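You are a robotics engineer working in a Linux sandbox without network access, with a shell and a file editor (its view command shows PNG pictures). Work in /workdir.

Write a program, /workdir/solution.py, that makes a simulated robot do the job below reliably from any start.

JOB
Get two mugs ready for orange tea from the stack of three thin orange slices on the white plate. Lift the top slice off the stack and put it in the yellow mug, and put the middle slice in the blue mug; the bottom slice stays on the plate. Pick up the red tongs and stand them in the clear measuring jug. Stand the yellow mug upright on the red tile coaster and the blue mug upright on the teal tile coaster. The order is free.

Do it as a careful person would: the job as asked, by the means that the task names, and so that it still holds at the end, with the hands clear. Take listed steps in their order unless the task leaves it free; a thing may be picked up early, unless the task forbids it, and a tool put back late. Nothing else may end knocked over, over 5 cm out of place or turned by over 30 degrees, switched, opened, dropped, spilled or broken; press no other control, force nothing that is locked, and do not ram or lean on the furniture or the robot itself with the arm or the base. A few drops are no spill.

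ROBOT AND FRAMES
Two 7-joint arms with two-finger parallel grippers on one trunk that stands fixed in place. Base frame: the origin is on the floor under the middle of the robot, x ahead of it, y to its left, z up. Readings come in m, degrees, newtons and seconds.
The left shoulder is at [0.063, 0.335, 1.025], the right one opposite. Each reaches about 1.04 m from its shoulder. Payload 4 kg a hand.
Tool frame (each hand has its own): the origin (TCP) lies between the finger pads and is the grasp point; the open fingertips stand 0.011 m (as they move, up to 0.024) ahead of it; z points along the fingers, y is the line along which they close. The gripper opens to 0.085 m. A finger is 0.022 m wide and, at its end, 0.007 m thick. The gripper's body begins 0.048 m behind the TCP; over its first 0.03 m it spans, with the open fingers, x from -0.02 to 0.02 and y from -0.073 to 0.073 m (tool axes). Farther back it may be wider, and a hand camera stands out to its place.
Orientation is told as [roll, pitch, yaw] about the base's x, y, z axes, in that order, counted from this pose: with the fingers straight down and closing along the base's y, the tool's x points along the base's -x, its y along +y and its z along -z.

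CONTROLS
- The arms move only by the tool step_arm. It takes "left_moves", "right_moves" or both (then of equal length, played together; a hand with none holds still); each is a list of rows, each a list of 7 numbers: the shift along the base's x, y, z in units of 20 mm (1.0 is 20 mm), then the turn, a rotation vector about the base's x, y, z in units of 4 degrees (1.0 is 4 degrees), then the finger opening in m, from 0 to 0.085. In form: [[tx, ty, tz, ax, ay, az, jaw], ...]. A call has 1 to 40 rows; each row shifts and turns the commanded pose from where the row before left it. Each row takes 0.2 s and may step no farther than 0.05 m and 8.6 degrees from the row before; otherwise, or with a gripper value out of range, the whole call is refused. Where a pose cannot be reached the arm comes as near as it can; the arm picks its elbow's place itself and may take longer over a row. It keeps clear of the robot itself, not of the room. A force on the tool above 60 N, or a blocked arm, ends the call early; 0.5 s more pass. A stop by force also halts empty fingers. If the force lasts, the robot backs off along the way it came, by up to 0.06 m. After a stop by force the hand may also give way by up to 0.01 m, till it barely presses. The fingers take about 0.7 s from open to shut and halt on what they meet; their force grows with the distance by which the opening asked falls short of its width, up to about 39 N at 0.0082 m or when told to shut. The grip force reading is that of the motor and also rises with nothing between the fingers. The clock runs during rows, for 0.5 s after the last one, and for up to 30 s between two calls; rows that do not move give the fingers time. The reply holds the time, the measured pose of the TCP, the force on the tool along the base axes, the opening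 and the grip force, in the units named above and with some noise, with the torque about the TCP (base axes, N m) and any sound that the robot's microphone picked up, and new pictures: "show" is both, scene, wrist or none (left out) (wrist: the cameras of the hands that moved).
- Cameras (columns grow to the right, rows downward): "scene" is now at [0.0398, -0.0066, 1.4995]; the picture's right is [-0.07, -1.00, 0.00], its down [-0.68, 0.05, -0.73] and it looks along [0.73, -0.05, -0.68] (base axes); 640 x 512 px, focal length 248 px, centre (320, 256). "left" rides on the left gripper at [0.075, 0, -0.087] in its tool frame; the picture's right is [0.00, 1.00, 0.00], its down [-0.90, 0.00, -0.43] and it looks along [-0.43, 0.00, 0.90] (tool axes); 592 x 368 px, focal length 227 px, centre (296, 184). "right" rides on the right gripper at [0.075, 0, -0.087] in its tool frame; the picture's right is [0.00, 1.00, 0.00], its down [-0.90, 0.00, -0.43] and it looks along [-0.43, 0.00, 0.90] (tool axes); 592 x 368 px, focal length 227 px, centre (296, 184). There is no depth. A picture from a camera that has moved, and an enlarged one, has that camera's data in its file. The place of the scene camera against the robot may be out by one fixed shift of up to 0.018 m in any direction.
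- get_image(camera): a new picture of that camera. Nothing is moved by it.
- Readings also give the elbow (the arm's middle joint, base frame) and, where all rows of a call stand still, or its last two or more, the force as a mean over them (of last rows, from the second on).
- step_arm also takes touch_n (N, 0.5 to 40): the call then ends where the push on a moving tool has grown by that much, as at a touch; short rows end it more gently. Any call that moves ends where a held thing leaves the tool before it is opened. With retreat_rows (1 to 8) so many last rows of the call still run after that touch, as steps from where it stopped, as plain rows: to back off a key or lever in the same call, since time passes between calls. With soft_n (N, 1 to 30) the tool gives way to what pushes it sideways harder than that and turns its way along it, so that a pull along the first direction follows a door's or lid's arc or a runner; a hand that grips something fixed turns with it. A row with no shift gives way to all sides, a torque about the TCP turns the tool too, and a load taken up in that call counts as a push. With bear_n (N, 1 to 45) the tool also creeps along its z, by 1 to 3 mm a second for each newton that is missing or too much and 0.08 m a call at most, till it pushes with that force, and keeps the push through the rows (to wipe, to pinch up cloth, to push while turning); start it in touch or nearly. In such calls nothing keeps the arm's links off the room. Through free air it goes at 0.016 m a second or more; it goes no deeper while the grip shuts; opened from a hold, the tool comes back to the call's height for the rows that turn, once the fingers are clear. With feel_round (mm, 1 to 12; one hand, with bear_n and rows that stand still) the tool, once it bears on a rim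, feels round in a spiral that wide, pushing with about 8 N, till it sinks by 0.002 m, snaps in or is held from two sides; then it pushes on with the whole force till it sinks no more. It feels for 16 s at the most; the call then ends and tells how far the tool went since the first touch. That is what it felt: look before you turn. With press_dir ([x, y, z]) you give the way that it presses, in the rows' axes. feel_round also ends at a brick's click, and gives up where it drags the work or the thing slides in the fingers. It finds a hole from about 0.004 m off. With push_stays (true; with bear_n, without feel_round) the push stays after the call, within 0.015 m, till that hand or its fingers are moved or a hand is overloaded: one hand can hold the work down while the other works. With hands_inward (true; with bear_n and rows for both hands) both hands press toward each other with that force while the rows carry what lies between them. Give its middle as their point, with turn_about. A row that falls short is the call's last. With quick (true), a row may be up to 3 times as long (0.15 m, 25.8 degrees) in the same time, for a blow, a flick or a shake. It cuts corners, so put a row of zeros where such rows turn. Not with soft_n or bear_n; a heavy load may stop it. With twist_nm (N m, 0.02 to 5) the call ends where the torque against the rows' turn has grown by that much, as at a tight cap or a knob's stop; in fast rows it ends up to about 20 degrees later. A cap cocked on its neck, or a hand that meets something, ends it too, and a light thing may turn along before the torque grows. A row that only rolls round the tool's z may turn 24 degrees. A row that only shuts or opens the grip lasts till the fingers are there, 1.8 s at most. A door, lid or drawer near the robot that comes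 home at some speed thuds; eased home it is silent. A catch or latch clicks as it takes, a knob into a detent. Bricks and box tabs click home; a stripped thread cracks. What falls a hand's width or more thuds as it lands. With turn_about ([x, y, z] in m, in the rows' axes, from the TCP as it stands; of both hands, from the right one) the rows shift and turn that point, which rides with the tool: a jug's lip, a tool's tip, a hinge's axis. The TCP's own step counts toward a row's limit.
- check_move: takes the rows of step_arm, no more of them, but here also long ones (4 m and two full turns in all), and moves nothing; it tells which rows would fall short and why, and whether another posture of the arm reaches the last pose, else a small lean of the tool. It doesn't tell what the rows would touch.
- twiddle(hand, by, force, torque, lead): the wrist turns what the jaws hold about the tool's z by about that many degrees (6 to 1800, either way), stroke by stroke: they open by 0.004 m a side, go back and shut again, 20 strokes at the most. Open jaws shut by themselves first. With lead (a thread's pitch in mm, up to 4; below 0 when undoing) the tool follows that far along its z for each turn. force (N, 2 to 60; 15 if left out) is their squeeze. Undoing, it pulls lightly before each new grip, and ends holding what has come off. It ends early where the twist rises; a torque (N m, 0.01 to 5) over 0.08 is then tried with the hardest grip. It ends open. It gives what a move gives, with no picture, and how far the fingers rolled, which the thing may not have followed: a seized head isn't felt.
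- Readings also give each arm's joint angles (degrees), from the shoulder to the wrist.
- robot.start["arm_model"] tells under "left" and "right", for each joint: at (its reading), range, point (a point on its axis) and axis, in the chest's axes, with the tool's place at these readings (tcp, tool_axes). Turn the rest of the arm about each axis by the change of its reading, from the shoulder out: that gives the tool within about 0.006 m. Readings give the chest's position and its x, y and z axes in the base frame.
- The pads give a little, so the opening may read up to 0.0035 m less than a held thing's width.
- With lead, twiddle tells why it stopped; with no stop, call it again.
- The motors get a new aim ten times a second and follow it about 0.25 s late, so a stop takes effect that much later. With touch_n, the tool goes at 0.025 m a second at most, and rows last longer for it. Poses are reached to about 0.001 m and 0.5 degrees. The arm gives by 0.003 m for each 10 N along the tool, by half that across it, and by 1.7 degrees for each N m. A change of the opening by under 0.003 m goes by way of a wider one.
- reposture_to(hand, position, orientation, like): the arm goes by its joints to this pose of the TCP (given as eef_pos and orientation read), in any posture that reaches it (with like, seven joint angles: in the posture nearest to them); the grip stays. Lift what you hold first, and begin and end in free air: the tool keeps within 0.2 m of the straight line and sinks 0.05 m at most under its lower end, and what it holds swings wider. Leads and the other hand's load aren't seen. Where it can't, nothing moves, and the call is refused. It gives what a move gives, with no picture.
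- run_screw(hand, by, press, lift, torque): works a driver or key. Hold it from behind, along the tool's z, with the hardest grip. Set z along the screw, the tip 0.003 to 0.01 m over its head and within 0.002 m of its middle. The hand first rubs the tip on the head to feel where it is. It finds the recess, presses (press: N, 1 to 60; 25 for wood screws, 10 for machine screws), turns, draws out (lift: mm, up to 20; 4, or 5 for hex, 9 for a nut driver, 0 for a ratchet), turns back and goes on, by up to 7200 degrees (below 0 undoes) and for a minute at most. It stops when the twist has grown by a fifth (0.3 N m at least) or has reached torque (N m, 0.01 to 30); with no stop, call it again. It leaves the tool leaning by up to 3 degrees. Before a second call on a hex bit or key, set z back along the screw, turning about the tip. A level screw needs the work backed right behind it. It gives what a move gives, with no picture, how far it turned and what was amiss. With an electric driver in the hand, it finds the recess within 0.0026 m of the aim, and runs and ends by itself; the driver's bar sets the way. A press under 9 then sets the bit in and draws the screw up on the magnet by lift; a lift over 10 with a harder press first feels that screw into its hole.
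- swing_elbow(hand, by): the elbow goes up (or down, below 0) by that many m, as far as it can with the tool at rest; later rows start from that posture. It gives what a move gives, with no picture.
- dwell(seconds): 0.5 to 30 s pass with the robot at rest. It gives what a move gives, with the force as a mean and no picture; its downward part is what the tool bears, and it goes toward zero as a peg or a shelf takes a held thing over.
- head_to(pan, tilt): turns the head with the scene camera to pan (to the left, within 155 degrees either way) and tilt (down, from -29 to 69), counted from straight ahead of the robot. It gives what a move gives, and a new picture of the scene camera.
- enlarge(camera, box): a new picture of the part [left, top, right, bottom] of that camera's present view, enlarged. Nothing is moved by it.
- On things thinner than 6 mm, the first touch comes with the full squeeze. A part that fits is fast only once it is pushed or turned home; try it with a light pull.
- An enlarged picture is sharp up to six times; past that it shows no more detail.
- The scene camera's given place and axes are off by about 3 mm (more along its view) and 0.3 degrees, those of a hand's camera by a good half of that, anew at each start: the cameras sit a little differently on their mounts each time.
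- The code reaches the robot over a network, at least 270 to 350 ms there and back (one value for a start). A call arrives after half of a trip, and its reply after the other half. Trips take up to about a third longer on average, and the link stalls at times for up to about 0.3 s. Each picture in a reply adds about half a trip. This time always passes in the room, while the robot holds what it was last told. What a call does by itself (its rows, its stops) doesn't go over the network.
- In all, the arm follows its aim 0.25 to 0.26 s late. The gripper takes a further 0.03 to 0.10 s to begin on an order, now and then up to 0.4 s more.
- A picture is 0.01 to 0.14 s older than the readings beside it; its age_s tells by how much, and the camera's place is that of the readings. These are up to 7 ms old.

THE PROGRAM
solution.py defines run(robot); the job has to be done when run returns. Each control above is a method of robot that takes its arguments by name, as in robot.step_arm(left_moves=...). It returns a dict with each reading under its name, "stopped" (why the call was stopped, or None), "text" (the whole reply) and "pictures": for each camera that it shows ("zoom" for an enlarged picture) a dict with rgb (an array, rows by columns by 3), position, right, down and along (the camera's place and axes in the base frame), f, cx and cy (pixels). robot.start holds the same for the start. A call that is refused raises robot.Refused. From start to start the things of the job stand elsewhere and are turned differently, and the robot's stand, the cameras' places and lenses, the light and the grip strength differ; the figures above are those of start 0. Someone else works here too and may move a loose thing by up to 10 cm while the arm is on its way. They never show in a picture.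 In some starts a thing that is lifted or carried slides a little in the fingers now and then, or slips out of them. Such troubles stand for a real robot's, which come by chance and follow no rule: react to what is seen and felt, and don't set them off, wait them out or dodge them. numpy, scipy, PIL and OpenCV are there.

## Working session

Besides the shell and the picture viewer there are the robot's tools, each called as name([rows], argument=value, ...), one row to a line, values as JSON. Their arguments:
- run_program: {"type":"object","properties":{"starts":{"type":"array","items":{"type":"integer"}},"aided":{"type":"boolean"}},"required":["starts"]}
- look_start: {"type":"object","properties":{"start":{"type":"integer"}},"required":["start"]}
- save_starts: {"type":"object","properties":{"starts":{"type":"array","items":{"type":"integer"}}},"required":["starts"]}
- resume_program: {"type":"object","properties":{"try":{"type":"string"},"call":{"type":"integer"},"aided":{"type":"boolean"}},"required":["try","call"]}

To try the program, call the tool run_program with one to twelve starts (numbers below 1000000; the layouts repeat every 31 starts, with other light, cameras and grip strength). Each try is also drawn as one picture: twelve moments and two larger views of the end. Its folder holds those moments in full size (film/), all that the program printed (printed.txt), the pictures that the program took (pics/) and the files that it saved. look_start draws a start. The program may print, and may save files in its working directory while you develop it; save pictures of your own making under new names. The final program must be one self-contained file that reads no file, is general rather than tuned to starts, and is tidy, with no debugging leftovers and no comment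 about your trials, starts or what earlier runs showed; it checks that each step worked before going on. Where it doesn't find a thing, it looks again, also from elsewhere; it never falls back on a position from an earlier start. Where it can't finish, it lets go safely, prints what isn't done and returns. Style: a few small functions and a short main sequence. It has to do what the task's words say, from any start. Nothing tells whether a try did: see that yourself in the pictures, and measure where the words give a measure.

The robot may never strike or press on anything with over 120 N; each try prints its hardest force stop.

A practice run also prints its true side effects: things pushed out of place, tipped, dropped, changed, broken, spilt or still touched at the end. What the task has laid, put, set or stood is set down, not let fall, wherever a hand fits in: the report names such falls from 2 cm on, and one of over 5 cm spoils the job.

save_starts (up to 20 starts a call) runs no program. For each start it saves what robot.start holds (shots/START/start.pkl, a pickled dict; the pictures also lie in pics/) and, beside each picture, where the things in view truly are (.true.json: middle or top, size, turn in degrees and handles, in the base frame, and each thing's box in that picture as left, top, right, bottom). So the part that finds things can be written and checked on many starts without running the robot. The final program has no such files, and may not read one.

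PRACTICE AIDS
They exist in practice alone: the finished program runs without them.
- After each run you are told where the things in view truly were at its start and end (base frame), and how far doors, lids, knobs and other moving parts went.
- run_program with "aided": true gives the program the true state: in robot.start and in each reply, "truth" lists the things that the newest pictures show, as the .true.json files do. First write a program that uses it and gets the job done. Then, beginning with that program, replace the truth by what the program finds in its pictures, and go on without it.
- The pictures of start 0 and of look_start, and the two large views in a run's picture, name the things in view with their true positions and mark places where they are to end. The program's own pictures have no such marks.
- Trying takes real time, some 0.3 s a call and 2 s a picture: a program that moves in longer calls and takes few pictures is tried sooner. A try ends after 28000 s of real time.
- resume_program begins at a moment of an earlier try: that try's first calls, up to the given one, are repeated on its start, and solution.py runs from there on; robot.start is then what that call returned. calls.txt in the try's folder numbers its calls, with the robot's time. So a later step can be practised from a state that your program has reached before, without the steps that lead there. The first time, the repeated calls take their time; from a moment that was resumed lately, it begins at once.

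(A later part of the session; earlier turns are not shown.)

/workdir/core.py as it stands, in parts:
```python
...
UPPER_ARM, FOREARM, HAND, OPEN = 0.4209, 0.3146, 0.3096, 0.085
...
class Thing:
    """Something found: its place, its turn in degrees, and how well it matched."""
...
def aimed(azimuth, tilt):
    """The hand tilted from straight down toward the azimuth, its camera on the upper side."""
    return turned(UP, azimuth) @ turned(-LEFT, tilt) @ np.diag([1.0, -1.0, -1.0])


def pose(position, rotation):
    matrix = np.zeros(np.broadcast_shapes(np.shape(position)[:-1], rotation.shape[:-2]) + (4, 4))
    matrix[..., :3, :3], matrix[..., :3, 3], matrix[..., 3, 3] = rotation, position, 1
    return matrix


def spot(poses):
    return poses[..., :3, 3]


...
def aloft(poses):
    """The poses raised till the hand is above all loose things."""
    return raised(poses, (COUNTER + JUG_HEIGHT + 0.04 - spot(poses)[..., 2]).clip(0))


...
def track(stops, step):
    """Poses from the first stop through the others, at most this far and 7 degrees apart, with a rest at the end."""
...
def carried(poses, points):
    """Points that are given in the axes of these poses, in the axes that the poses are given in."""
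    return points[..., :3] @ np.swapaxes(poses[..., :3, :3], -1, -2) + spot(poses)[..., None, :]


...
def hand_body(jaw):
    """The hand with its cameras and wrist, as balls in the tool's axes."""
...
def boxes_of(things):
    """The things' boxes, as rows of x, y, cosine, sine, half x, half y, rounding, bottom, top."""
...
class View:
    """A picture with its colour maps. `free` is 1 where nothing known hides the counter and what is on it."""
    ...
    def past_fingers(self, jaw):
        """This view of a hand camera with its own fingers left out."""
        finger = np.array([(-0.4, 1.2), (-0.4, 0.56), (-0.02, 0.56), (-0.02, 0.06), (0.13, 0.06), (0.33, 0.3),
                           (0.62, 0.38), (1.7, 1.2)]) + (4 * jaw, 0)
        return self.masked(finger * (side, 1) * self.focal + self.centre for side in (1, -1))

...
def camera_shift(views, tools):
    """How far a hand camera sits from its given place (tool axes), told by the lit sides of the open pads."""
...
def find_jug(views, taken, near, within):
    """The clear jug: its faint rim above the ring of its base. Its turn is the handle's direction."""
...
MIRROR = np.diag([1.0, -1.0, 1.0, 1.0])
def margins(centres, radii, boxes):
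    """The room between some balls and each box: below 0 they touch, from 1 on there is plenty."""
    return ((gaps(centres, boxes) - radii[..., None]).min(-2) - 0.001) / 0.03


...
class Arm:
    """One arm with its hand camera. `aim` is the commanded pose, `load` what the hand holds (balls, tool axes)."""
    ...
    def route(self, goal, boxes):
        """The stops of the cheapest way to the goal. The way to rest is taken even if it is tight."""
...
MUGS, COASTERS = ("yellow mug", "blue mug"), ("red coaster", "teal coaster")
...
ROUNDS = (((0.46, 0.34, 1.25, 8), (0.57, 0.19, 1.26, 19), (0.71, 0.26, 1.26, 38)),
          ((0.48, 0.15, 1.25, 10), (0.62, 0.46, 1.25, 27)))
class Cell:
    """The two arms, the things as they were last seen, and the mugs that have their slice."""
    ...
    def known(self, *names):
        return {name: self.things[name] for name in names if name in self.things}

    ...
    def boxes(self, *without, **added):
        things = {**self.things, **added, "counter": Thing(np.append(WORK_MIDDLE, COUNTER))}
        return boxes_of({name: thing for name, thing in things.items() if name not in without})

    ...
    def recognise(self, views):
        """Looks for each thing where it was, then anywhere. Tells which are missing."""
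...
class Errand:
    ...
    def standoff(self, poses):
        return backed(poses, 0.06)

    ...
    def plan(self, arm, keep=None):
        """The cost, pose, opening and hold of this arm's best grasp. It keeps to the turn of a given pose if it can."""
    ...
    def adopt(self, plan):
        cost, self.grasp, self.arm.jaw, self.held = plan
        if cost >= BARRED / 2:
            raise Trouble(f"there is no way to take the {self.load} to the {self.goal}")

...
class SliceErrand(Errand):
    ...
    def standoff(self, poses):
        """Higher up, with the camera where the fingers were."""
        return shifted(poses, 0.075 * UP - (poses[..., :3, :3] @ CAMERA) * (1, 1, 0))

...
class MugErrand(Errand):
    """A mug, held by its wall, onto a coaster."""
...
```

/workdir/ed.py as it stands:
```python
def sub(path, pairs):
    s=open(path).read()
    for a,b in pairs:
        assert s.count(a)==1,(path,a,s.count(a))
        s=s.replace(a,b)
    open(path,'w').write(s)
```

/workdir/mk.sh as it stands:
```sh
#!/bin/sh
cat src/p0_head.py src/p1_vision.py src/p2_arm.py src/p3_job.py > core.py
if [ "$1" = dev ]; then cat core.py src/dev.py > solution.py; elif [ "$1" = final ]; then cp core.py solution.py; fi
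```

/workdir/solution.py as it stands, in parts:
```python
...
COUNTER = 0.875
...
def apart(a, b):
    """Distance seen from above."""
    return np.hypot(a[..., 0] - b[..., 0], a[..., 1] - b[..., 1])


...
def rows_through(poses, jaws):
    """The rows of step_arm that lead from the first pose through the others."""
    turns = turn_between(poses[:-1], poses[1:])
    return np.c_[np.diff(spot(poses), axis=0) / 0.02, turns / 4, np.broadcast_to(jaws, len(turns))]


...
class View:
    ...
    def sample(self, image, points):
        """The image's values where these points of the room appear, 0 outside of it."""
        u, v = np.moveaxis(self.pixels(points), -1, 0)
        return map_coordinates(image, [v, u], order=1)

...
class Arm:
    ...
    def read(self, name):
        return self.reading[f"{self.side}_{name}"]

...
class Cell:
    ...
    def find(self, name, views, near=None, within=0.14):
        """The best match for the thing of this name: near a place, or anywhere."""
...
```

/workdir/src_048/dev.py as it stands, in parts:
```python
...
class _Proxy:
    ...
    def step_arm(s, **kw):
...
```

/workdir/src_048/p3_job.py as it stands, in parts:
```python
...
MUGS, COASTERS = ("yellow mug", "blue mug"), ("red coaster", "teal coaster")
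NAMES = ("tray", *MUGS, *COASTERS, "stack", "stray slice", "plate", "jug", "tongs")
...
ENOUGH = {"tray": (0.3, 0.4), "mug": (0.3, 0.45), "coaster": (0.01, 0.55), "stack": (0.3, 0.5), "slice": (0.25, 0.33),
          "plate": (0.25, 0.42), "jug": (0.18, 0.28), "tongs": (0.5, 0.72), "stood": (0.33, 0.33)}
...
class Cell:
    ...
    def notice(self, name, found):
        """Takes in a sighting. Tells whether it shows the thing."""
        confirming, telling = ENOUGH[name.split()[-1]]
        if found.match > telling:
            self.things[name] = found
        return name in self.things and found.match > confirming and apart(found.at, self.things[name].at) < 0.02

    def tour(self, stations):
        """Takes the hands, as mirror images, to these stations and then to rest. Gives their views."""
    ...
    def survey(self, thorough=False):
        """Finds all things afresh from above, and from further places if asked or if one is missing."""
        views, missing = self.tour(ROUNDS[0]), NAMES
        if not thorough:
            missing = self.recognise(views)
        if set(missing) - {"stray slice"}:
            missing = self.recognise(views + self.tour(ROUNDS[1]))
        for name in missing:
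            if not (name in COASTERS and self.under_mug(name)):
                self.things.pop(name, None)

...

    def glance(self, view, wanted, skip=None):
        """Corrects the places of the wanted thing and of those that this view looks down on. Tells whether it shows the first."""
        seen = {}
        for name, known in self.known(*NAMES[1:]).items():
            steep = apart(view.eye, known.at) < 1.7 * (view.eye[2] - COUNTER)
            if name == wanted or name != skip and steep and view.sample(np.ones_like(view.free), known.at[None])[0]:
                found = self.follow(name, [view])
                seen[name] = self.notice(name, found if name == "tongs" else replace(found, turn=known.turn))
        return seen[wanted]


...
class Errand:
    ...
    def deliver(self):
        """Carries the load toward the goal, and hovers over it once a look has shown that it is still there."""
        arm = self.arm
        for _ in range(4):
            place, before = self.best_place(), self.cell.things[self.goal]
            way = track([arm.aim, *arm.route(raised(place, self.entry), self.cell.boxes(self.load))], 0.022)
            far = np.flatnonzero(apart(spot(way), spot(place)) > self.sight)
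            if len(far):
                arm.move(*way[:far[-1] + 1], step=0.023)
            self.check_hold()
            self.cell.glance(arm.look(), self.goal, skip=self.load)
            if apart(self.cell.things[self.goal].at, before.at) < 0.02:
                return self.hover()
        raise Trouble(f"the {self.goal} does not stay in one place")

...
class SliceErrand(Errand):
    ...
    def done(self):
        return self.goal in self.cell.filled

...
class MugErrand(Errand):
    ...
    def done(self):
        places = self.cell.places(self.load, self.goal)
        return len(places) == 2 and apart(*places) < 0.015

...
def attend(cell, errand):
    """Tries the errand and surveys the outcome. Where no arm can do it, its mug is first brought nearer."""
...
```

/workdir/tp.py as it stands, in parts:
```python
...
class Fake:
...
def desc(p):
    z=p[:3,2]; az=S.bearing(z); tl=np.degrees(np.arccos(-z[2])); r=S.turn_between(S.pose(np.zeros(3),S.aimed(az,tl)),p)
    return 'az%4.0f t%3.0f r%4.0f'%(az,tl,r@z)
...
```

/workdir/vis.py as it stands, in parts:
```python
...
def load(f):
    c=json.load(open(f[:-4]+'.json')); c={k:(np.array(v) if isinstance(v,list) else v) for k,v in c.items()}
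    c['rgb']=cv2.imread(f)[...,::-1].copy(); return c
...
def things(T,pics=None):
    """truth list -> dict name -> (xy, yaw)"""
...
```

View /workdir/runs/048_start327/pics/098_left.png

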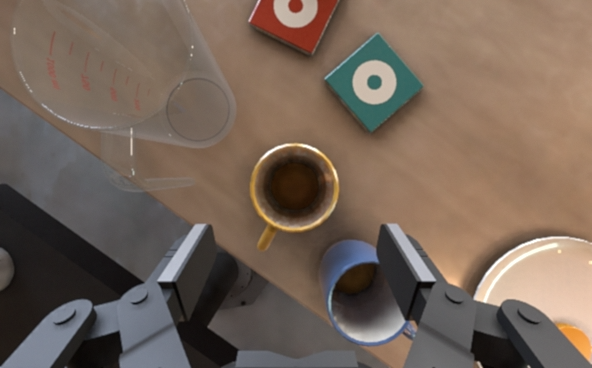

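```bash
cd /workdir && cat > h4.py <<'EOF'
import numpy as np,core as S,pickle,ik,json
from PIL import Image
from core import *
from tp import Fake,desc
np.set_printoptions(linewidth=200,precision=3,suppress=True)
d='runs/048_start327/pics/'
def pic(n,s):
    p=json.load(open(d+'%03d_%s.json'%(n,s))); p['rgb']=np.array(Image.open(d+'%03d_%s.png'%(n,s)).convert('RGB')); return p
cell=S.Cell.__new__(S.Cell); cell.arms=[S.Arm(Fake(),h) for h in('left','right')]; cell.filled=set(); cell.things={}
cal={}
def views(ns):
    out=[]
    for n,st in zip(ns,ROUNDS[0]):
        for s in('left','right'):
            T=pose(st[:3],aimed(0,st[3])); T=T if s=='left' else MIRROR@T@MIRROR; p=pic(n,s)
            if s not in cal: v=View(p); cal[s]=(v.cast,camera_shift([v],[T])); print(s,cal[s])
            out.append(View(p,T[:3,:3]@cal[s][1],cal[s][0]).past_fingers(OPEN))
    return out
cell.recognise(views((5,6,7))); cell.filled=set(MUGS); print(cell.recognise(views((89,90,91))))
for k,v in cell.things.items(): print(k,v)
e=MugErrand(cell,'yellow mug','red coaster',''); e.arm=arm=cell.arms[0]; arm.aim=arm.rest; e.adopt(e.plan(arm)); print(desc(e.grasp),spot(e.grasp))
B=cell.boxes(); w=arm.route(aloft(e.standoff(e.grasp)),B); print(spot(w))
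P=track([arm.aim,*w],.04); hb=hand_body(OPEN); J=boxes_of(cell.known('jug'))
print(len(P),(margins(carried(P,hb),hb[:,3],J)*.03+.001).min(0)); np.save('p327.npy',P)
EOF
python h4.py; for f in runs/0[34]*_start*/log.txt; do grep "T measuring jug" $f | awk -v f=$f '{gsub(/[\[\],]/,""); if(NR==1){x=$4;y=$5;a=$8} else {d=sqrt(($4-x)^2+($5-y)^2); if(d>0.02) print f, d, $8-a; x=$4;y=$5;a=$8}}'; done
```

```text
left (array([0.192, 0.176], dtype=float32), array([ 0.002, -0.002,  0.003]))
right (array([0.205, 0.176], dtype=float32), array([-0.003, -0.001,  0.001]))
['stray slice']
tray Thing(at=array([0.698, 0.48 , 0.875]), turn=0.0, match=0.7329245805740356)
yellow mug Thing(at=array([ 0.526, -0.047,  0.875]), turn=np.float64(-172.0), match=0.7858126163482666)
blue mug Thing(at=array([ 0.485, -0.159,  0.875]), turn=np.float64(-96.0), match=0.7310633659362793)
red coaster Thing(at=array([0.711, 0.084, 0.875]), turn=np.float64(9.5), match=np.float32(0.81471795))
teal coaster Thing(at=array([ 0.691, -0.052,  0.875]), turn=np.float64(77.0), match=np.float32(0.80996114))
stack Thing(at=array([ 0.559, -0.441,  0.888]), turn=0.0, match=1.0)
plate Thing(at=array([ 0.574, -0.411,  0.875]), turn=0.0, match=0.7064312100410461)
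jug Thing(at=array([0.514, 0.162, 0.875]), turn=np.float64(-144.0), match=0.6223918199539185)
tongs Thing(at=array([0.813, 0.189, 0.875]), turn=np.float64(-94.33309383187097), match=np.float64(0.9118752068725822))
az  36 t 25 r   0 [ 0.526 -0.047  0.94 ]
[[ 0.682  0.578  1.172]
 [ 0.614  0.212  1.108]
 [ 0.506 -0.062  1.06 ]]
29 [0.051 0.059]
runs/030_start67/log.txt 0.05728 21
runs/030_start67/log.txt 0.735258 122
runs/032_start107/log.txt 0.0810987 -1
runs/039_start166/log.txt 0.0554617 3
runs/044_start197/log.txt 0.0733553 1
runs/044_start206/log.txt 0.128062 6
runs/044_start206/log.txt 0.12689 147
runs/044_start206/log.txt 0.451991 -144
```

```bash
cd /workdir && grep -B6 -A2 "T measuring jug" runs/030_start67/log.txt | sed -n 10,22p | cut -c1-200; cp solution.py solution_048.py; python - <<'EOF'
import numpy as np,core as S
P=np.load('p327.npy'); rows=S.rows_through(P,S.OPEN).round(5).tolist()
open('solution.py','w').write('''ROWS=%r
def jug(o): return [(t["centre"],t.get("yaw"),t.get("tilt")) for t in o.get("truth",[]) if "jug" in t["name"]]
def run(robot):
    print("before",jug(robot.get_image(camera="scene")),robot.start["left_eef_pos"],robot.start["left_joint angles"])
    o=robot.step_arm(left_moves=ROWS,show="scene"); print(o["clock"],o["left_eef_pos"],o["left_joint angles"],jug(o),o["stopped"])
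    o=robot.swing_elbow(hand="left",by=.2); print(o["clock"],o["left_eef_pos"],o["left_joint angles"])
    o=robot.step_arm(left_moves=[[0,0,0,0,0,0,.085]],show="scene"); print(o["clock"],jug(o))
'''%rows)
EOF
```

```text
    F teal coaster [ 0.742 -0.232  0.875] -2 m0.47 d[0.0 0.0 0.0] 0.1s
    F plate [ 0.515 -0.275  0.875] 0 m0.32 d[0.0 6.0 0.0] 0.0s
    F plate [ 0.516 -0.274  0.875] 0 m0.32 d[1.0 7.0 0.0] 0.0s
  PLACE [0.477 0.314 1.06 ] az-75 t48 xaz105 0.0s
132 t393 l 16  [0.476 0.315 1.239] err [-0.6 1.1 0.8] jaw 0.000 w 0.0091 g 27 F [1 -0 1] J [-26 13 6 74 -48 104 -80] 
      T tongs [0.473, 0.324, 1.154] yaw -104.0 tilt 74 [1.019, 1.289] tool [69.7 -1.3 49.9]
      T measuring jug [0.423, 0.344, 0.949] yaw -33.0 tilt 5 [0.868, 1.031] dist 0.30
133 t0 enlarge None 
    F jug [0.5445 0.482  0.875 ] -3 m0.17 d[74.0 144.0 0.0] 0.1s
134 t400 l 40 touch [0.478 0.314 1.102] err [0.1 0.6 62.7] jaw 0.000 w 0.0091 g 27 F [1 0 -1] J [-26 17 6 95 -47 87 -63] stopped in row 29 (left hand): the force on the tool changed by as much as was 
      T tongs [0.473, 0.322, 1.017] yaw -100.0 tilt 74 [0.882, 1.152] tool [69.8 -2.2 50.1]
      T measuring jug [-0.299, 0.483, 0.048] yaw 89.0 tilt 86 [-0.049, 0.146] dist 1.32
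135 t403 l 11  [0.476 0.315 1.239] err [-0.6 1.3 0.4] jaw 0.000 w 0.0091 g 27 F [0 0 -2] J [-26 14 6 74 -49 104 -80] 
```

resume_program(try="048_start327", call=69, aided=true)

```text
start 327: the program ran to its end; ended at 201 s after 4 calls; force stops 0; side effects: none; picture: runs/049_start327/film.png
truly, at the start (base frame, m): orange slice middle [0.56, -0.442, 0.9], turned 90.0 degrees; mug middle [0.509, -0.049, 0.92], turned -173.0 degrees; orange slice middle [0.56, -0.442, 0.892], turned 90.0 degrees; mug middle [0.481, -0.181, 0.92], turned -96.0 degrees; tongs middle [0.825, 0.187, 0.89], turned -95.0 degrees; measuring jug middle [0.503, 0.153, 0.947], turned -146.0 degrees; tile coaster middle [0.711, 0.084, 0.879], turned 9.0 degrees; tile coaster middle [0.691, -0.052, 0.879], turned 77.0 degrees
truly, at the end (base frame, m): orange slice middle [0.527, -0.047, 0.885], turned 90.0 degrees; mug middle [0.509, -0.049, 0.92], turned -173.0 degrees; orange slice middle [0.483, -0.163, 0.885], turned 102.0 degrees; mug middle [0.481, -0.181, 0.92], turned -96.0 degrees; tongs middle [0.825, 0.187, 0.89], turned -95.0 degrees; measuring jug middle [0.523, 0.104, 0.947], turned -143.0 degrees; tile coaster middle [0.711, 0.084, 0.879], turned 9.0 degrees; tile coaster middle [0.691, -0.052, 0.879], turned 77.0 degrees; coffee bag middle [0.62, -0.99, 0.937], turned 75.0 degrees; fruit plate middle [0.577, -0.412, 0.884], turned 90.0 degrees; orange slice middle [0.56, -0.442, 0.884], turned 90.0 degrees
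truly, parts that move: cutlery top drawer slides from 0 (shut) to 425 (open) mm: 0 at the start, 0 to 0 on the way, 0 at the end; plate drawer slides from 0 (shut) to 425 (open) mm: 0 at the start, 0 to 0 on the way, 0 at the end
before [([0.503, 0.153, 0.947], -146.0, 0)] [0.4996, 0.8504, 1.22] [-48.6, 15.9, 1.7, 79.8, -1.1, 29.5, 0.7]
198.7 [0.5041, -0.0652, 1.0604] [52.9, 39.5, -3.3, 52.2, 27.1, 89.2, -92.1] [([0.523, 0.104, 0.947], -143.0, 0)] None
200.0 [0.5043, -0.0649, 1.0606] [52.8, 39.5, -3.3, 52.2, 27.1, 89.2, -92.1]
201.0 [([0.523, 0.104, 0.947], -143.0, 0)]
```

```bash
cd /workdir && cp solution_048.py solution.py && cat >> h4.py <<'EOF'
for n in (98,100):
    p=pic(n,'left'); v=View(p,e.grasp[:3,:3]@cal['left'][1],cal['left'][0]).past_fingers(OPEN); k=cell.things['jug']
    print(n,'steep',apart(v.eye,k.at)<1.7*(v.eye[2]-COUNTER),'in view',v.sample(np.ones_like(v.free),k.at[None]),cell.find('jug',[v],k.at,.012),cell.find('jug',[v],k.at))
EOF
python h4.py | tail -2; cat > js.py <<'EOF'
import glob,re,numpy as np
rows=[]
for f in sorted(glob.glob('runs/03[3-9]_start*/log.txt')+glob.glob('runs/04[24]_start*/log.txt')):
    L=open(f).read().split('\n'); on=False
    J=[(i,np.array([float(m[1]),float(m[2])])-.014*np.array([np.cos(np.radians(float(m[3]))),np.sin(np.radians(float(m[3])))])) for i,l in enumerate(L) if (m:=re.search(r'T measuring jug \[(\S+), (\S+), \S+ yaw (\S+)',l))]
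    if not J: continue
    for i,l in enumerate(L):
        if l.startswith('ERRAND'): on=l[7:22]
        if l.startswith('END'): on=False
        if re.match(r'\d+ t\d+',l): last=l
        m=re.search(r'F jug \[ *(\S+) +(\S+) .*m(\S+) d\[(\S+) (\S+)',l)
        if m and on and 'F jug' not in L[i+1] and 'enlarge' not in last:
            true=[p for k,p in J if k<=i][-1]; err=np.linalg.norm(np.array([float(m[1]),float(m[2])])-true)
            z=re.search(r'\[ *\S+ +\S+ +([\d.]+) *\]',last)[1]; g=float(re.search(r' g (\S+)',last)[1])
            rows.append((f[5:17],on,float(m[3]),err,np.hypot(float(m[4]),float(m[5])),float(z),g))
R=np.array([r[2:] for r in rows]); print(len(R))
for name,sel in (('empty high',(R[:,4]<.45)&(R[:,3]>1.05)),('empty low',(R[:,4]<.45)&(R[:,3]<=1.05)),('holding',R[:,4]>=.45)):
    b=[.1,.14,.18,.2,.22,.24,.26,.28,.35,1]
    print(name,'right',np.histogram(R[sel&(R[:,1]<.02),0],b)[0],'wrong',np.histogram(R[sel&(R[:,1]>=.02),0],b)[0])
EOF
python js.py
```

```text
98 steep True in view [1.] Thing(at=array([0.524, 0.146, 0.875]), turn=np.float64(57.0), match=0.013887450098991394) Thing(at=array([0.532, 0.112, 0.875]), turn=np.float64(-147.0), match=0.27618756890296936)
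100 steep True in view [1.] Thing(at=array([0.509, 0.152, 0.875]), turn=np.float64(-102.0), match=7.732656875925059e-11) Thing(at=array([0.533, 0.112, 0.875]), turn=np.float64(-150.0), match=0.11404209583997726)
101
empty high right [ 1  6  0 11  1  1  1 11  3] wrong [9 2 0 0 0 0 0 0 0]
empty low right [0 5 2 2 0 1 0 1 0] wrong [3 0 0 0 0 0 0 0 0]
holding right [ 2  3  0  1  3  5  3  9 10] wrong [5 0 0 0 0 0 0 0 0]
```

```bash
cd /workdir && cat > js2.py <<'EOF'
import json,glob,sys,pickle,numpy as np,core as S
from PIL import Image
L=pickle.load(open('layouts.pkl','rb')); out=[]
for d in sorted(glob.glob('runs/%s_start*'%sys.argv[1])):
    lay=L[int(d.split('start')[1])%31]; jug=lay['jug'][0].copy(); F=sorted(glob.glob(d+'/pics/*t.json'))
    taken=S.boxes_of({k:S.Thing(*lay[k]) for k in('tray','plate','red coaster','teal coaster')})
    num=[f.split('/')[-1][:3] for f in F]; pend=[]
    for f,n in zip(F,num):
        if n=='000' or 'true' in f: continue
        p=json.load(open(f)); p['rgb']=np.array(Image.open(f[:-5]+'.png').convert('RGB'))
        if num.count(n)==2: pend.append(p); continue
        if pend: jug=S.find_jug([S.View(q,cast=0.).past_fingers(.085) for q in pend[:4]],taken,jug,.14).at; pend=[]
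        v=S.View(p,cast=0.).past_fingers(0 if p['position'][2]>1.2 else .085)
        if not v.sample(np.ones_like(v.free),jug[None])[0]: continue
        j=S.find_jug([v],taken,jug,.14); out.append((j.match,S.apart(j.at,jug)))
        if j.match>.15 and out[-1][1]>.02: print(f[5:],np.round(p['position'],2),'m%.2f'%j.match,(j.at-jug)[:2].round(3),flush=True)
R=np.array(out); b=[0,.1,.14,.18,.2,.22,.24,.26,.28,.35,1]; print(b,'\nright',np.histogram(R[R[:,1]<.02,0],b)[0],'\nwrong',np.histogram(R[R[:,1]>=.02,0],b)[0])
EOF
(OMP_NUM_THREADS=1 python js2.py 048 > a.out &  OMP_NUM_THREADS=1 python js2.py 040 > b.out; wait); cat a.out b.out
```

```text
048_start324/pics/313_left.json [0.69 0.29 1.36] m0.19 [0.137 0.073]
048_start326/pics/341_left.json [0.67 0.34 1.18] m0.17 [-0.11   0.096]
048_start326/pics/342_left.json [0.67 0.34 1.18] m0.18 [-0.108  0.097]
048_start327/pics/098_left.json [ 0.53 -0.05  1.17] m0.28 [ 0.016 -0.052]
048_start330/pics/136_left.json [0.6  0.37 1.17] m0.24 [ 0.119 -0.13 ]
048_start330/pics/138_left.json [0.61 0.37 1.11] m0.17 [ 0.129 -0.143]
048_start330/pics/183_left.json [0.61 0.37 1.17] m0.21 [ 0.113 -0.128]
048_start331/pics/106_left.json [0.62 0.05 1.1 ] m0.18 [ 0.058 -0.133]
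048_start333/pics/173_left.json [0.47 0.05 1.26] m0.17 [-0.018  0.068]
048_start333/pics/174_left.json [0.47 0.05 1.26] m0.17 [-0.019  0.066]
[0, 0.1, 0.14, 0.18, 0.2, 0.22, 0.24, 0.26, 0.28, 0.35, 1] 
right [1 1 1 2 4 1 2 1 3 9] 
wrong [91 17  6  2  1  1  0  1  0  0]
040_start21/pics/178_left.json [0.62 0.05 1.11] m0.18 [ 0.057 -0.134]
040_start23/pics/172_left.json [0.47 0.05 1.26] m0.21 [-0.018  0.072]
040_start23/pics/174_left.json [0.47 0.05 1.26] m0.20 [-0.018  0.071]
[0, 0.1, 0.14, 0.18, 0.2, 0.22, 0.24, 0.26, 0.28, 0.35, 1] 
right [2 0 4 2 0 1 3 4 5 2] 
wrong [68  6  1  1  1  0  0  0  0  0]
```

```bash
cd /workdir && cat > e5.py <<'EOF'
from ed import sub
sub('src/p3_job.py',[
('''    def glance(self, view, wanted, skip=None):
        """Corrects the places of the wanted thing and of those that this view looks down on. Tells whether it shows the first."""
''','''    def glance(self, view, wanted, held=None):
        """Corrects the places of the wanted thing and of those that this view looks down on. Tells whether it shows the first.
        One view shows the clear jug only faintly, so the hand also keeps away from where it may have been moved to."""
'''),
('''name != skip and steep''','''name != held and steep'''),
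('''                seen[name] = self.notice(name, found if name == "tongs" else replace(found, turn=known.turn))
''','''                found = found if name == "tongs" else replace(found, turn=known.turn)
                seen[name] = self.notice(name, found)
                if name == "jug" and not seen[name] and not held and found.match > ENOUGH[name][0]:
                    self.things["perhaps jug"] = found
'''),
('skip=self.load','held=self.load'),
('''        views, missing = self.tour(ROUNDS[0]), NAMES
''','''        views, missing = self.tour(ROUNDS[0]), NAMES
        self.things.pop("perhaps jug", None)
'''),
])
EOF
python e5.py; cat > harness.py <<'EOF'

def _resumed(robot):
    cell = Cell(robot); T = lambda x, y, z, t=0.: Thing(np.array([x, y, z]), t, .8)
    cell.things = {"tray": T(.698, .48, .875), "yellow mug": T(.526, -.047, .875, -172), "blue mug": T(.485, -.159, .875, -96), "red coaster": T(.711, .084, .875, 9.5),
                   "teal coaster": T(.691, -.052, .875, 77), "plate": T(.574, -.411, .875), "stack": T(.559, -.441, .888), "jug": T(.514, .162, .875, -144), "tongs": T(.813, .189, .875, -94)}
    cell.filled = set(MUGS)
    for arm, cast, cam in zip(cell.arms, ((.192, .176), (.205, .176)), ((.002, -.002, .003), (-.003, -.001, .001))):
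        arm.cast, arm.camera, arm.aim = np.float32(cast), np.array(cam), arm.rest
    e = MugErrand(cell, MUGS[0], COASTERS[0], "yellow mug")
    while not e.done() and e.tries < 3: attend(cell, e)
    print(e.done())
_run = _resumed
EOF
./mk.sh dev; cat harness.py >> solution.py
```

```text
(no output)
```

resume_program(try="048_start327", call=69, aided=true)

```text
start 327: the program ran to its end; ended at 262 s after 27 calls; force stops 0; side effects: none; picture: runs/050_start327/film.png
truly, at the start (base frame, m): orange slice middle [0.56, -0.442, 0.9], turned 90.0 degrees; mug middle [0.509, -0.049, 0.92], turned -173.0 degrees; orange slice middle [0.56, -0.442, 0.892], turned 90.0 degrees; mug middle [0.481, -0.181, 0.92], turned -96.0 degrees; tongs middle [0.825, 0.187, 0.89], turned -95.0 degrees; measuring jug middle [0.503, 0.153, 0.947], turned -146.0 degrees; tile coaster middle [0.711, 0.084, 0.879], turned 9.0 degrees; tile coaster middle [0.691, -0.052, 0.879], turned 77.0 degrees
truly, at the end (base frame, m): mug middle [0.693, 0.085, 0.928], turned 179.0 degrees; mug middle [0.481, -0.181, 0.92], turned -96.0 degrees; tongs middle [0.825, 0.187, 0.89], turned -95.0 degrees; measuring jug middle [0.523, 0.104, 0.947], turned -143.0 degrees; tile coaster middle [0.711, 0.084, 0.879], turned 9.0 degrees; tile coaster middle [0.691, -0.052, 0.879], turned 77.0 degrees; coffee bag middle [0.62, -0.99, 0.937], turned 75.0 degrees; repellent bottle middle [0.58, 0.635, 0.953], turned 16.0 degrees; candle jar lid middle [0.675, 0.62, 0.97], turned 90.0 degrees; hand gel bottle middle [0.585, 0.56, 0.975], turned -18.0 degrees; citronella candle jar middle [0.675, 0.62, 0.925], turned 90.0 degrees; tea tin lid middle [0.652,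 0.54, 0.948], turned 90.0 degrees
truly, parts that move: plate drawer slides from 0 (shut) to 425 (open) mm: 0 at the start, 0 to 0 on the way, 0 at the end
True
```

```bash
cd /workdir && ./mk.sh final; grep "jug\|PLAN\|PLACE\|TROUBLE\|END\| l " runs/050_start327/log.txt | cut -c1-170
```

```text
      T measuring jug [0.503, 0.153, 0.947] yaw -146.0 tilt 0 [0.875, 1.02] 
  PLAN left 0.51 [ 0.526 -0.047  0.94 ] az36 t25 xaz36 0.1s
  PLAN right 0.61 [ 0.526 -0.047  0.945] az-12 t35 xaz-12 0.1s
2 t199 l 28  [ 0.505 -0.065  1.06 ] err [-0.8 -3.1 0.0] jaw 0.085 w 0.0853 g 0.1 F [1 0 -0] J [53 39 -2 52 26 89 -91] 
      T measuring jug [0.523, 0.104, 0.947] yaw -143.0 tilt 0 [0.875, 1.02] dist 0.20
4 t202 l 1 look [ 0.505 -0.065  1.061] err [-0.7 -3.3 0.6] jaw 0.085 w 0.0853 g 0.0 F [-0 0 -0] J [53 39 -2 52 26 89 -91] 
    F jug [0.534 0.111 0.875] -150 m0.27 d[20.0 -51.0 0.0] 0.1s
  PLAN left 0.51 [ 0.526 -0.047  0.94 ] az36 t25 xaz36 0.1s
5 t206 l 15 touch [ 0.507 -0.059  0.994] err [0.1 -0.2 0.2] jaw 0.085 w 0.0853 g 0.1 F [0 1 -1] J [52 40 -3 63 28 78 -97] 
6 t207 l 1 look [ 0.507 -0.059  0.994] err [0.1 -0.4 0.1] jaw 0.085 w 0.0853 g 0.0 F [-0 -0 -0] J [52 40 -3 63 28 78 -97] 
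    F jug [0.5345 0.112  0.875 ] -141 m0.12 d[20.5 -50.0 0.0] 0.1s
  PLAN left 0.50 [ 0.527 -0.046  0.94 ] az36 t25 xaz36 0.1s
7 t209 l 2  [ 0.507 -0.06   0.995] err [0.4 0.4 0.3] jaw 0.085 w 0.0853 g 0.1 F [0 0 -1] J [52 40 -3 62 28 79 -96] 
8 t211 l 5 touch [ 0.514 -0.058  0.977] err [0.8 -1.8 0.5] jaw 0.085 w 0.0853 g 0.1 F [0 -0 -0] J [52 41 -3 64 28 76 -97] 
9 t213 l 10 touch [ 0.527 -0.046  0.94 ] err [0.4 -1.6 -0.2] jaw 0.085 w 0.0853 g 0.1 F [-0 0 1] J [50 43 -2 68 28 70 -98] 
10 t215 l 2  [ 0.527 -0.046  0.94 ] err [0.5 -2.2 0.3] jaw 0.000 w 0.0796 g 35.0 F [0 -1 3] J [50 43 -2 68 28 70 -98] 
11 t217 l 6  [ 0.527 -0.043  0.981] err [1.0 0.9 1.4] jaw 0.000 w 0.0796 g 34.4 F [-0 1 -2] J [50 40 -2 65 28 75 -95] 
12 t218 l 1 look [ 0.527 -0.043  0.981] err [0.9 0.9 1.1] jaw 0.000 w 0.0796 g 34.1 F [0 -0 -3] J [50 41 -2 65 28 75 -95] 
  PLACE [0.71  0.085 0.948] az28 t25 xaz28 0.0s
13 t221 l 6  [ 0.626 -0.035  0.981] err [0.7 0.6 0.9] jaw 0.000 w 0.0796 g 34.7 F [1 1 -3] J [43 49 -2 48 27 78 -82] 
14 t222 l 1 look [ 0.625 -0.035  0.981] err [0.6 0.7 1.1] jaw 0.000 w 0.0796 g 33.8 F [-0 0 -3] J [43 49 -2 48 27 78 -82] 
15 t223 l 1 look [ 0.625 -0.035  0.981] err [0.6 0.7 1.0] jaw 0.000 w 0.0796 g 34.4 F [0 1 -2] J [43 49 -2 48 27 78 -82] 
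  PLACE [0.71  0.085 0.948] az28 t25 xaz28 0.0s
16 t226 l 10  [0.71  0.083 0.98 ] err [0.1 -1.7 0.3] jaw 0.000 w 0.0796 g 34.7 F [-0 -0 -2] J [28 47 -6 52 27 69 -66] 
17 t230 l 17 touch [0.711 0.085 0.948] err [0.9 -1.9 15.5] jaw 0.000 w 0.0796 g 34.6 F [0 1 -2] J [28 48 -5 56 28 64 -68] stopped in row 13 (left hand): the force on the 
18 t231 l 2  [0.711 0.085 0.948] err [0.1 -0.1 0.2] jaw 0.085 w 0.0848 g 0.1 F [1 1 1] J [28 48 -5 56 28 64 -68] 
19 t233 l 7  [0.689 0.071 1.001] err [1.0 -1.6 -2.1] jaw 0.085 w 0.0848 g 0.1 F [0 0 -1] J [30 45 -5 54 27 71 -67] 
20 t235 l 5  [0.689 0.073 1.056] err [0.8 -0.2 -4.0] jaw 0.085 w 0.0848 g 0.1 F [2 -1 0] J [30 44 -5 45 26 80 -63] 
21 t241 l 24  [0.502 0.85  1.22 ] err [2.1 -0.5 0.4] jaw 0.085 w 0.0848 g 0.0 F [-0 0 0] J [-51 16 -1 80 0 29 -0] 
END True
    F jug [0.5285 0.146  0.875 ] -105 m0.08 d[14.5 -16.0 0.0] 0.2s
    F jug [0.5325 0.1125 0.875 ] -144 m0.62 d[18.5 -49.5 0.0] 0.3s
```

```bash
cd /workdir && ls && wc solution.py && cp solution.py /tmp/sol_before.py && ./mk.sh final && cmp solution.py /tmp/sol_before.py && echo same
```

```text
a.out
b.out
base.py
cam206.py
col.py
core.py
crop.py
e1.py
e2.py
e3.py
e4.py
e5.py
ed.py
exp_tmpl.py
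explore1.py
explore2.py
explore3.py
far_h.py
h2.py
h3.py
h4.py
harness.py
ik.py
js.py
js2.py
jugtrack.py
lay.py
lay2.py
layouts.pkl
lg.py
mk.sh
mont.py
mv.py
old1
p327.npy
pics
pinch.sh
plotlay.py
pv.py
rs.sh
runs
sag_h.py
shots
solution.py
solution_048.py
solution_dev_033.py
src
src_008
src_010
src_018
src_030
src_038
src_040
src_043
src_048
start0
stray_h.py
sv.py
sw.py
sw2.out
sw2.py
t1.py
t10.py
t11.py
t12.py
t13.py
t14.py
t15.py
t16.py
t17.py
t18.py
t19.py
t2.py
t20.py
t21.py
t22.py
t23.py
t24.py
t25.py
t26.py
t27.py
t28.py
t29.py
t3.py
t30.py
t4.py
t5.py
t6.py
t7.py
t8.py
t9.py
th.py
th2.py
tongs_h.py
tools_list.py
tp.out
tp.py
tq.out
tq.py
tq_a.out
tq_after.out
tq_after2.out
tq_b.out
tq_before.out
tq_j.out
tr.py
tr0.out
tr1.out
tv.py
tv2.py
v
vis.py
 1438  8884 73843 solution.py
same
```

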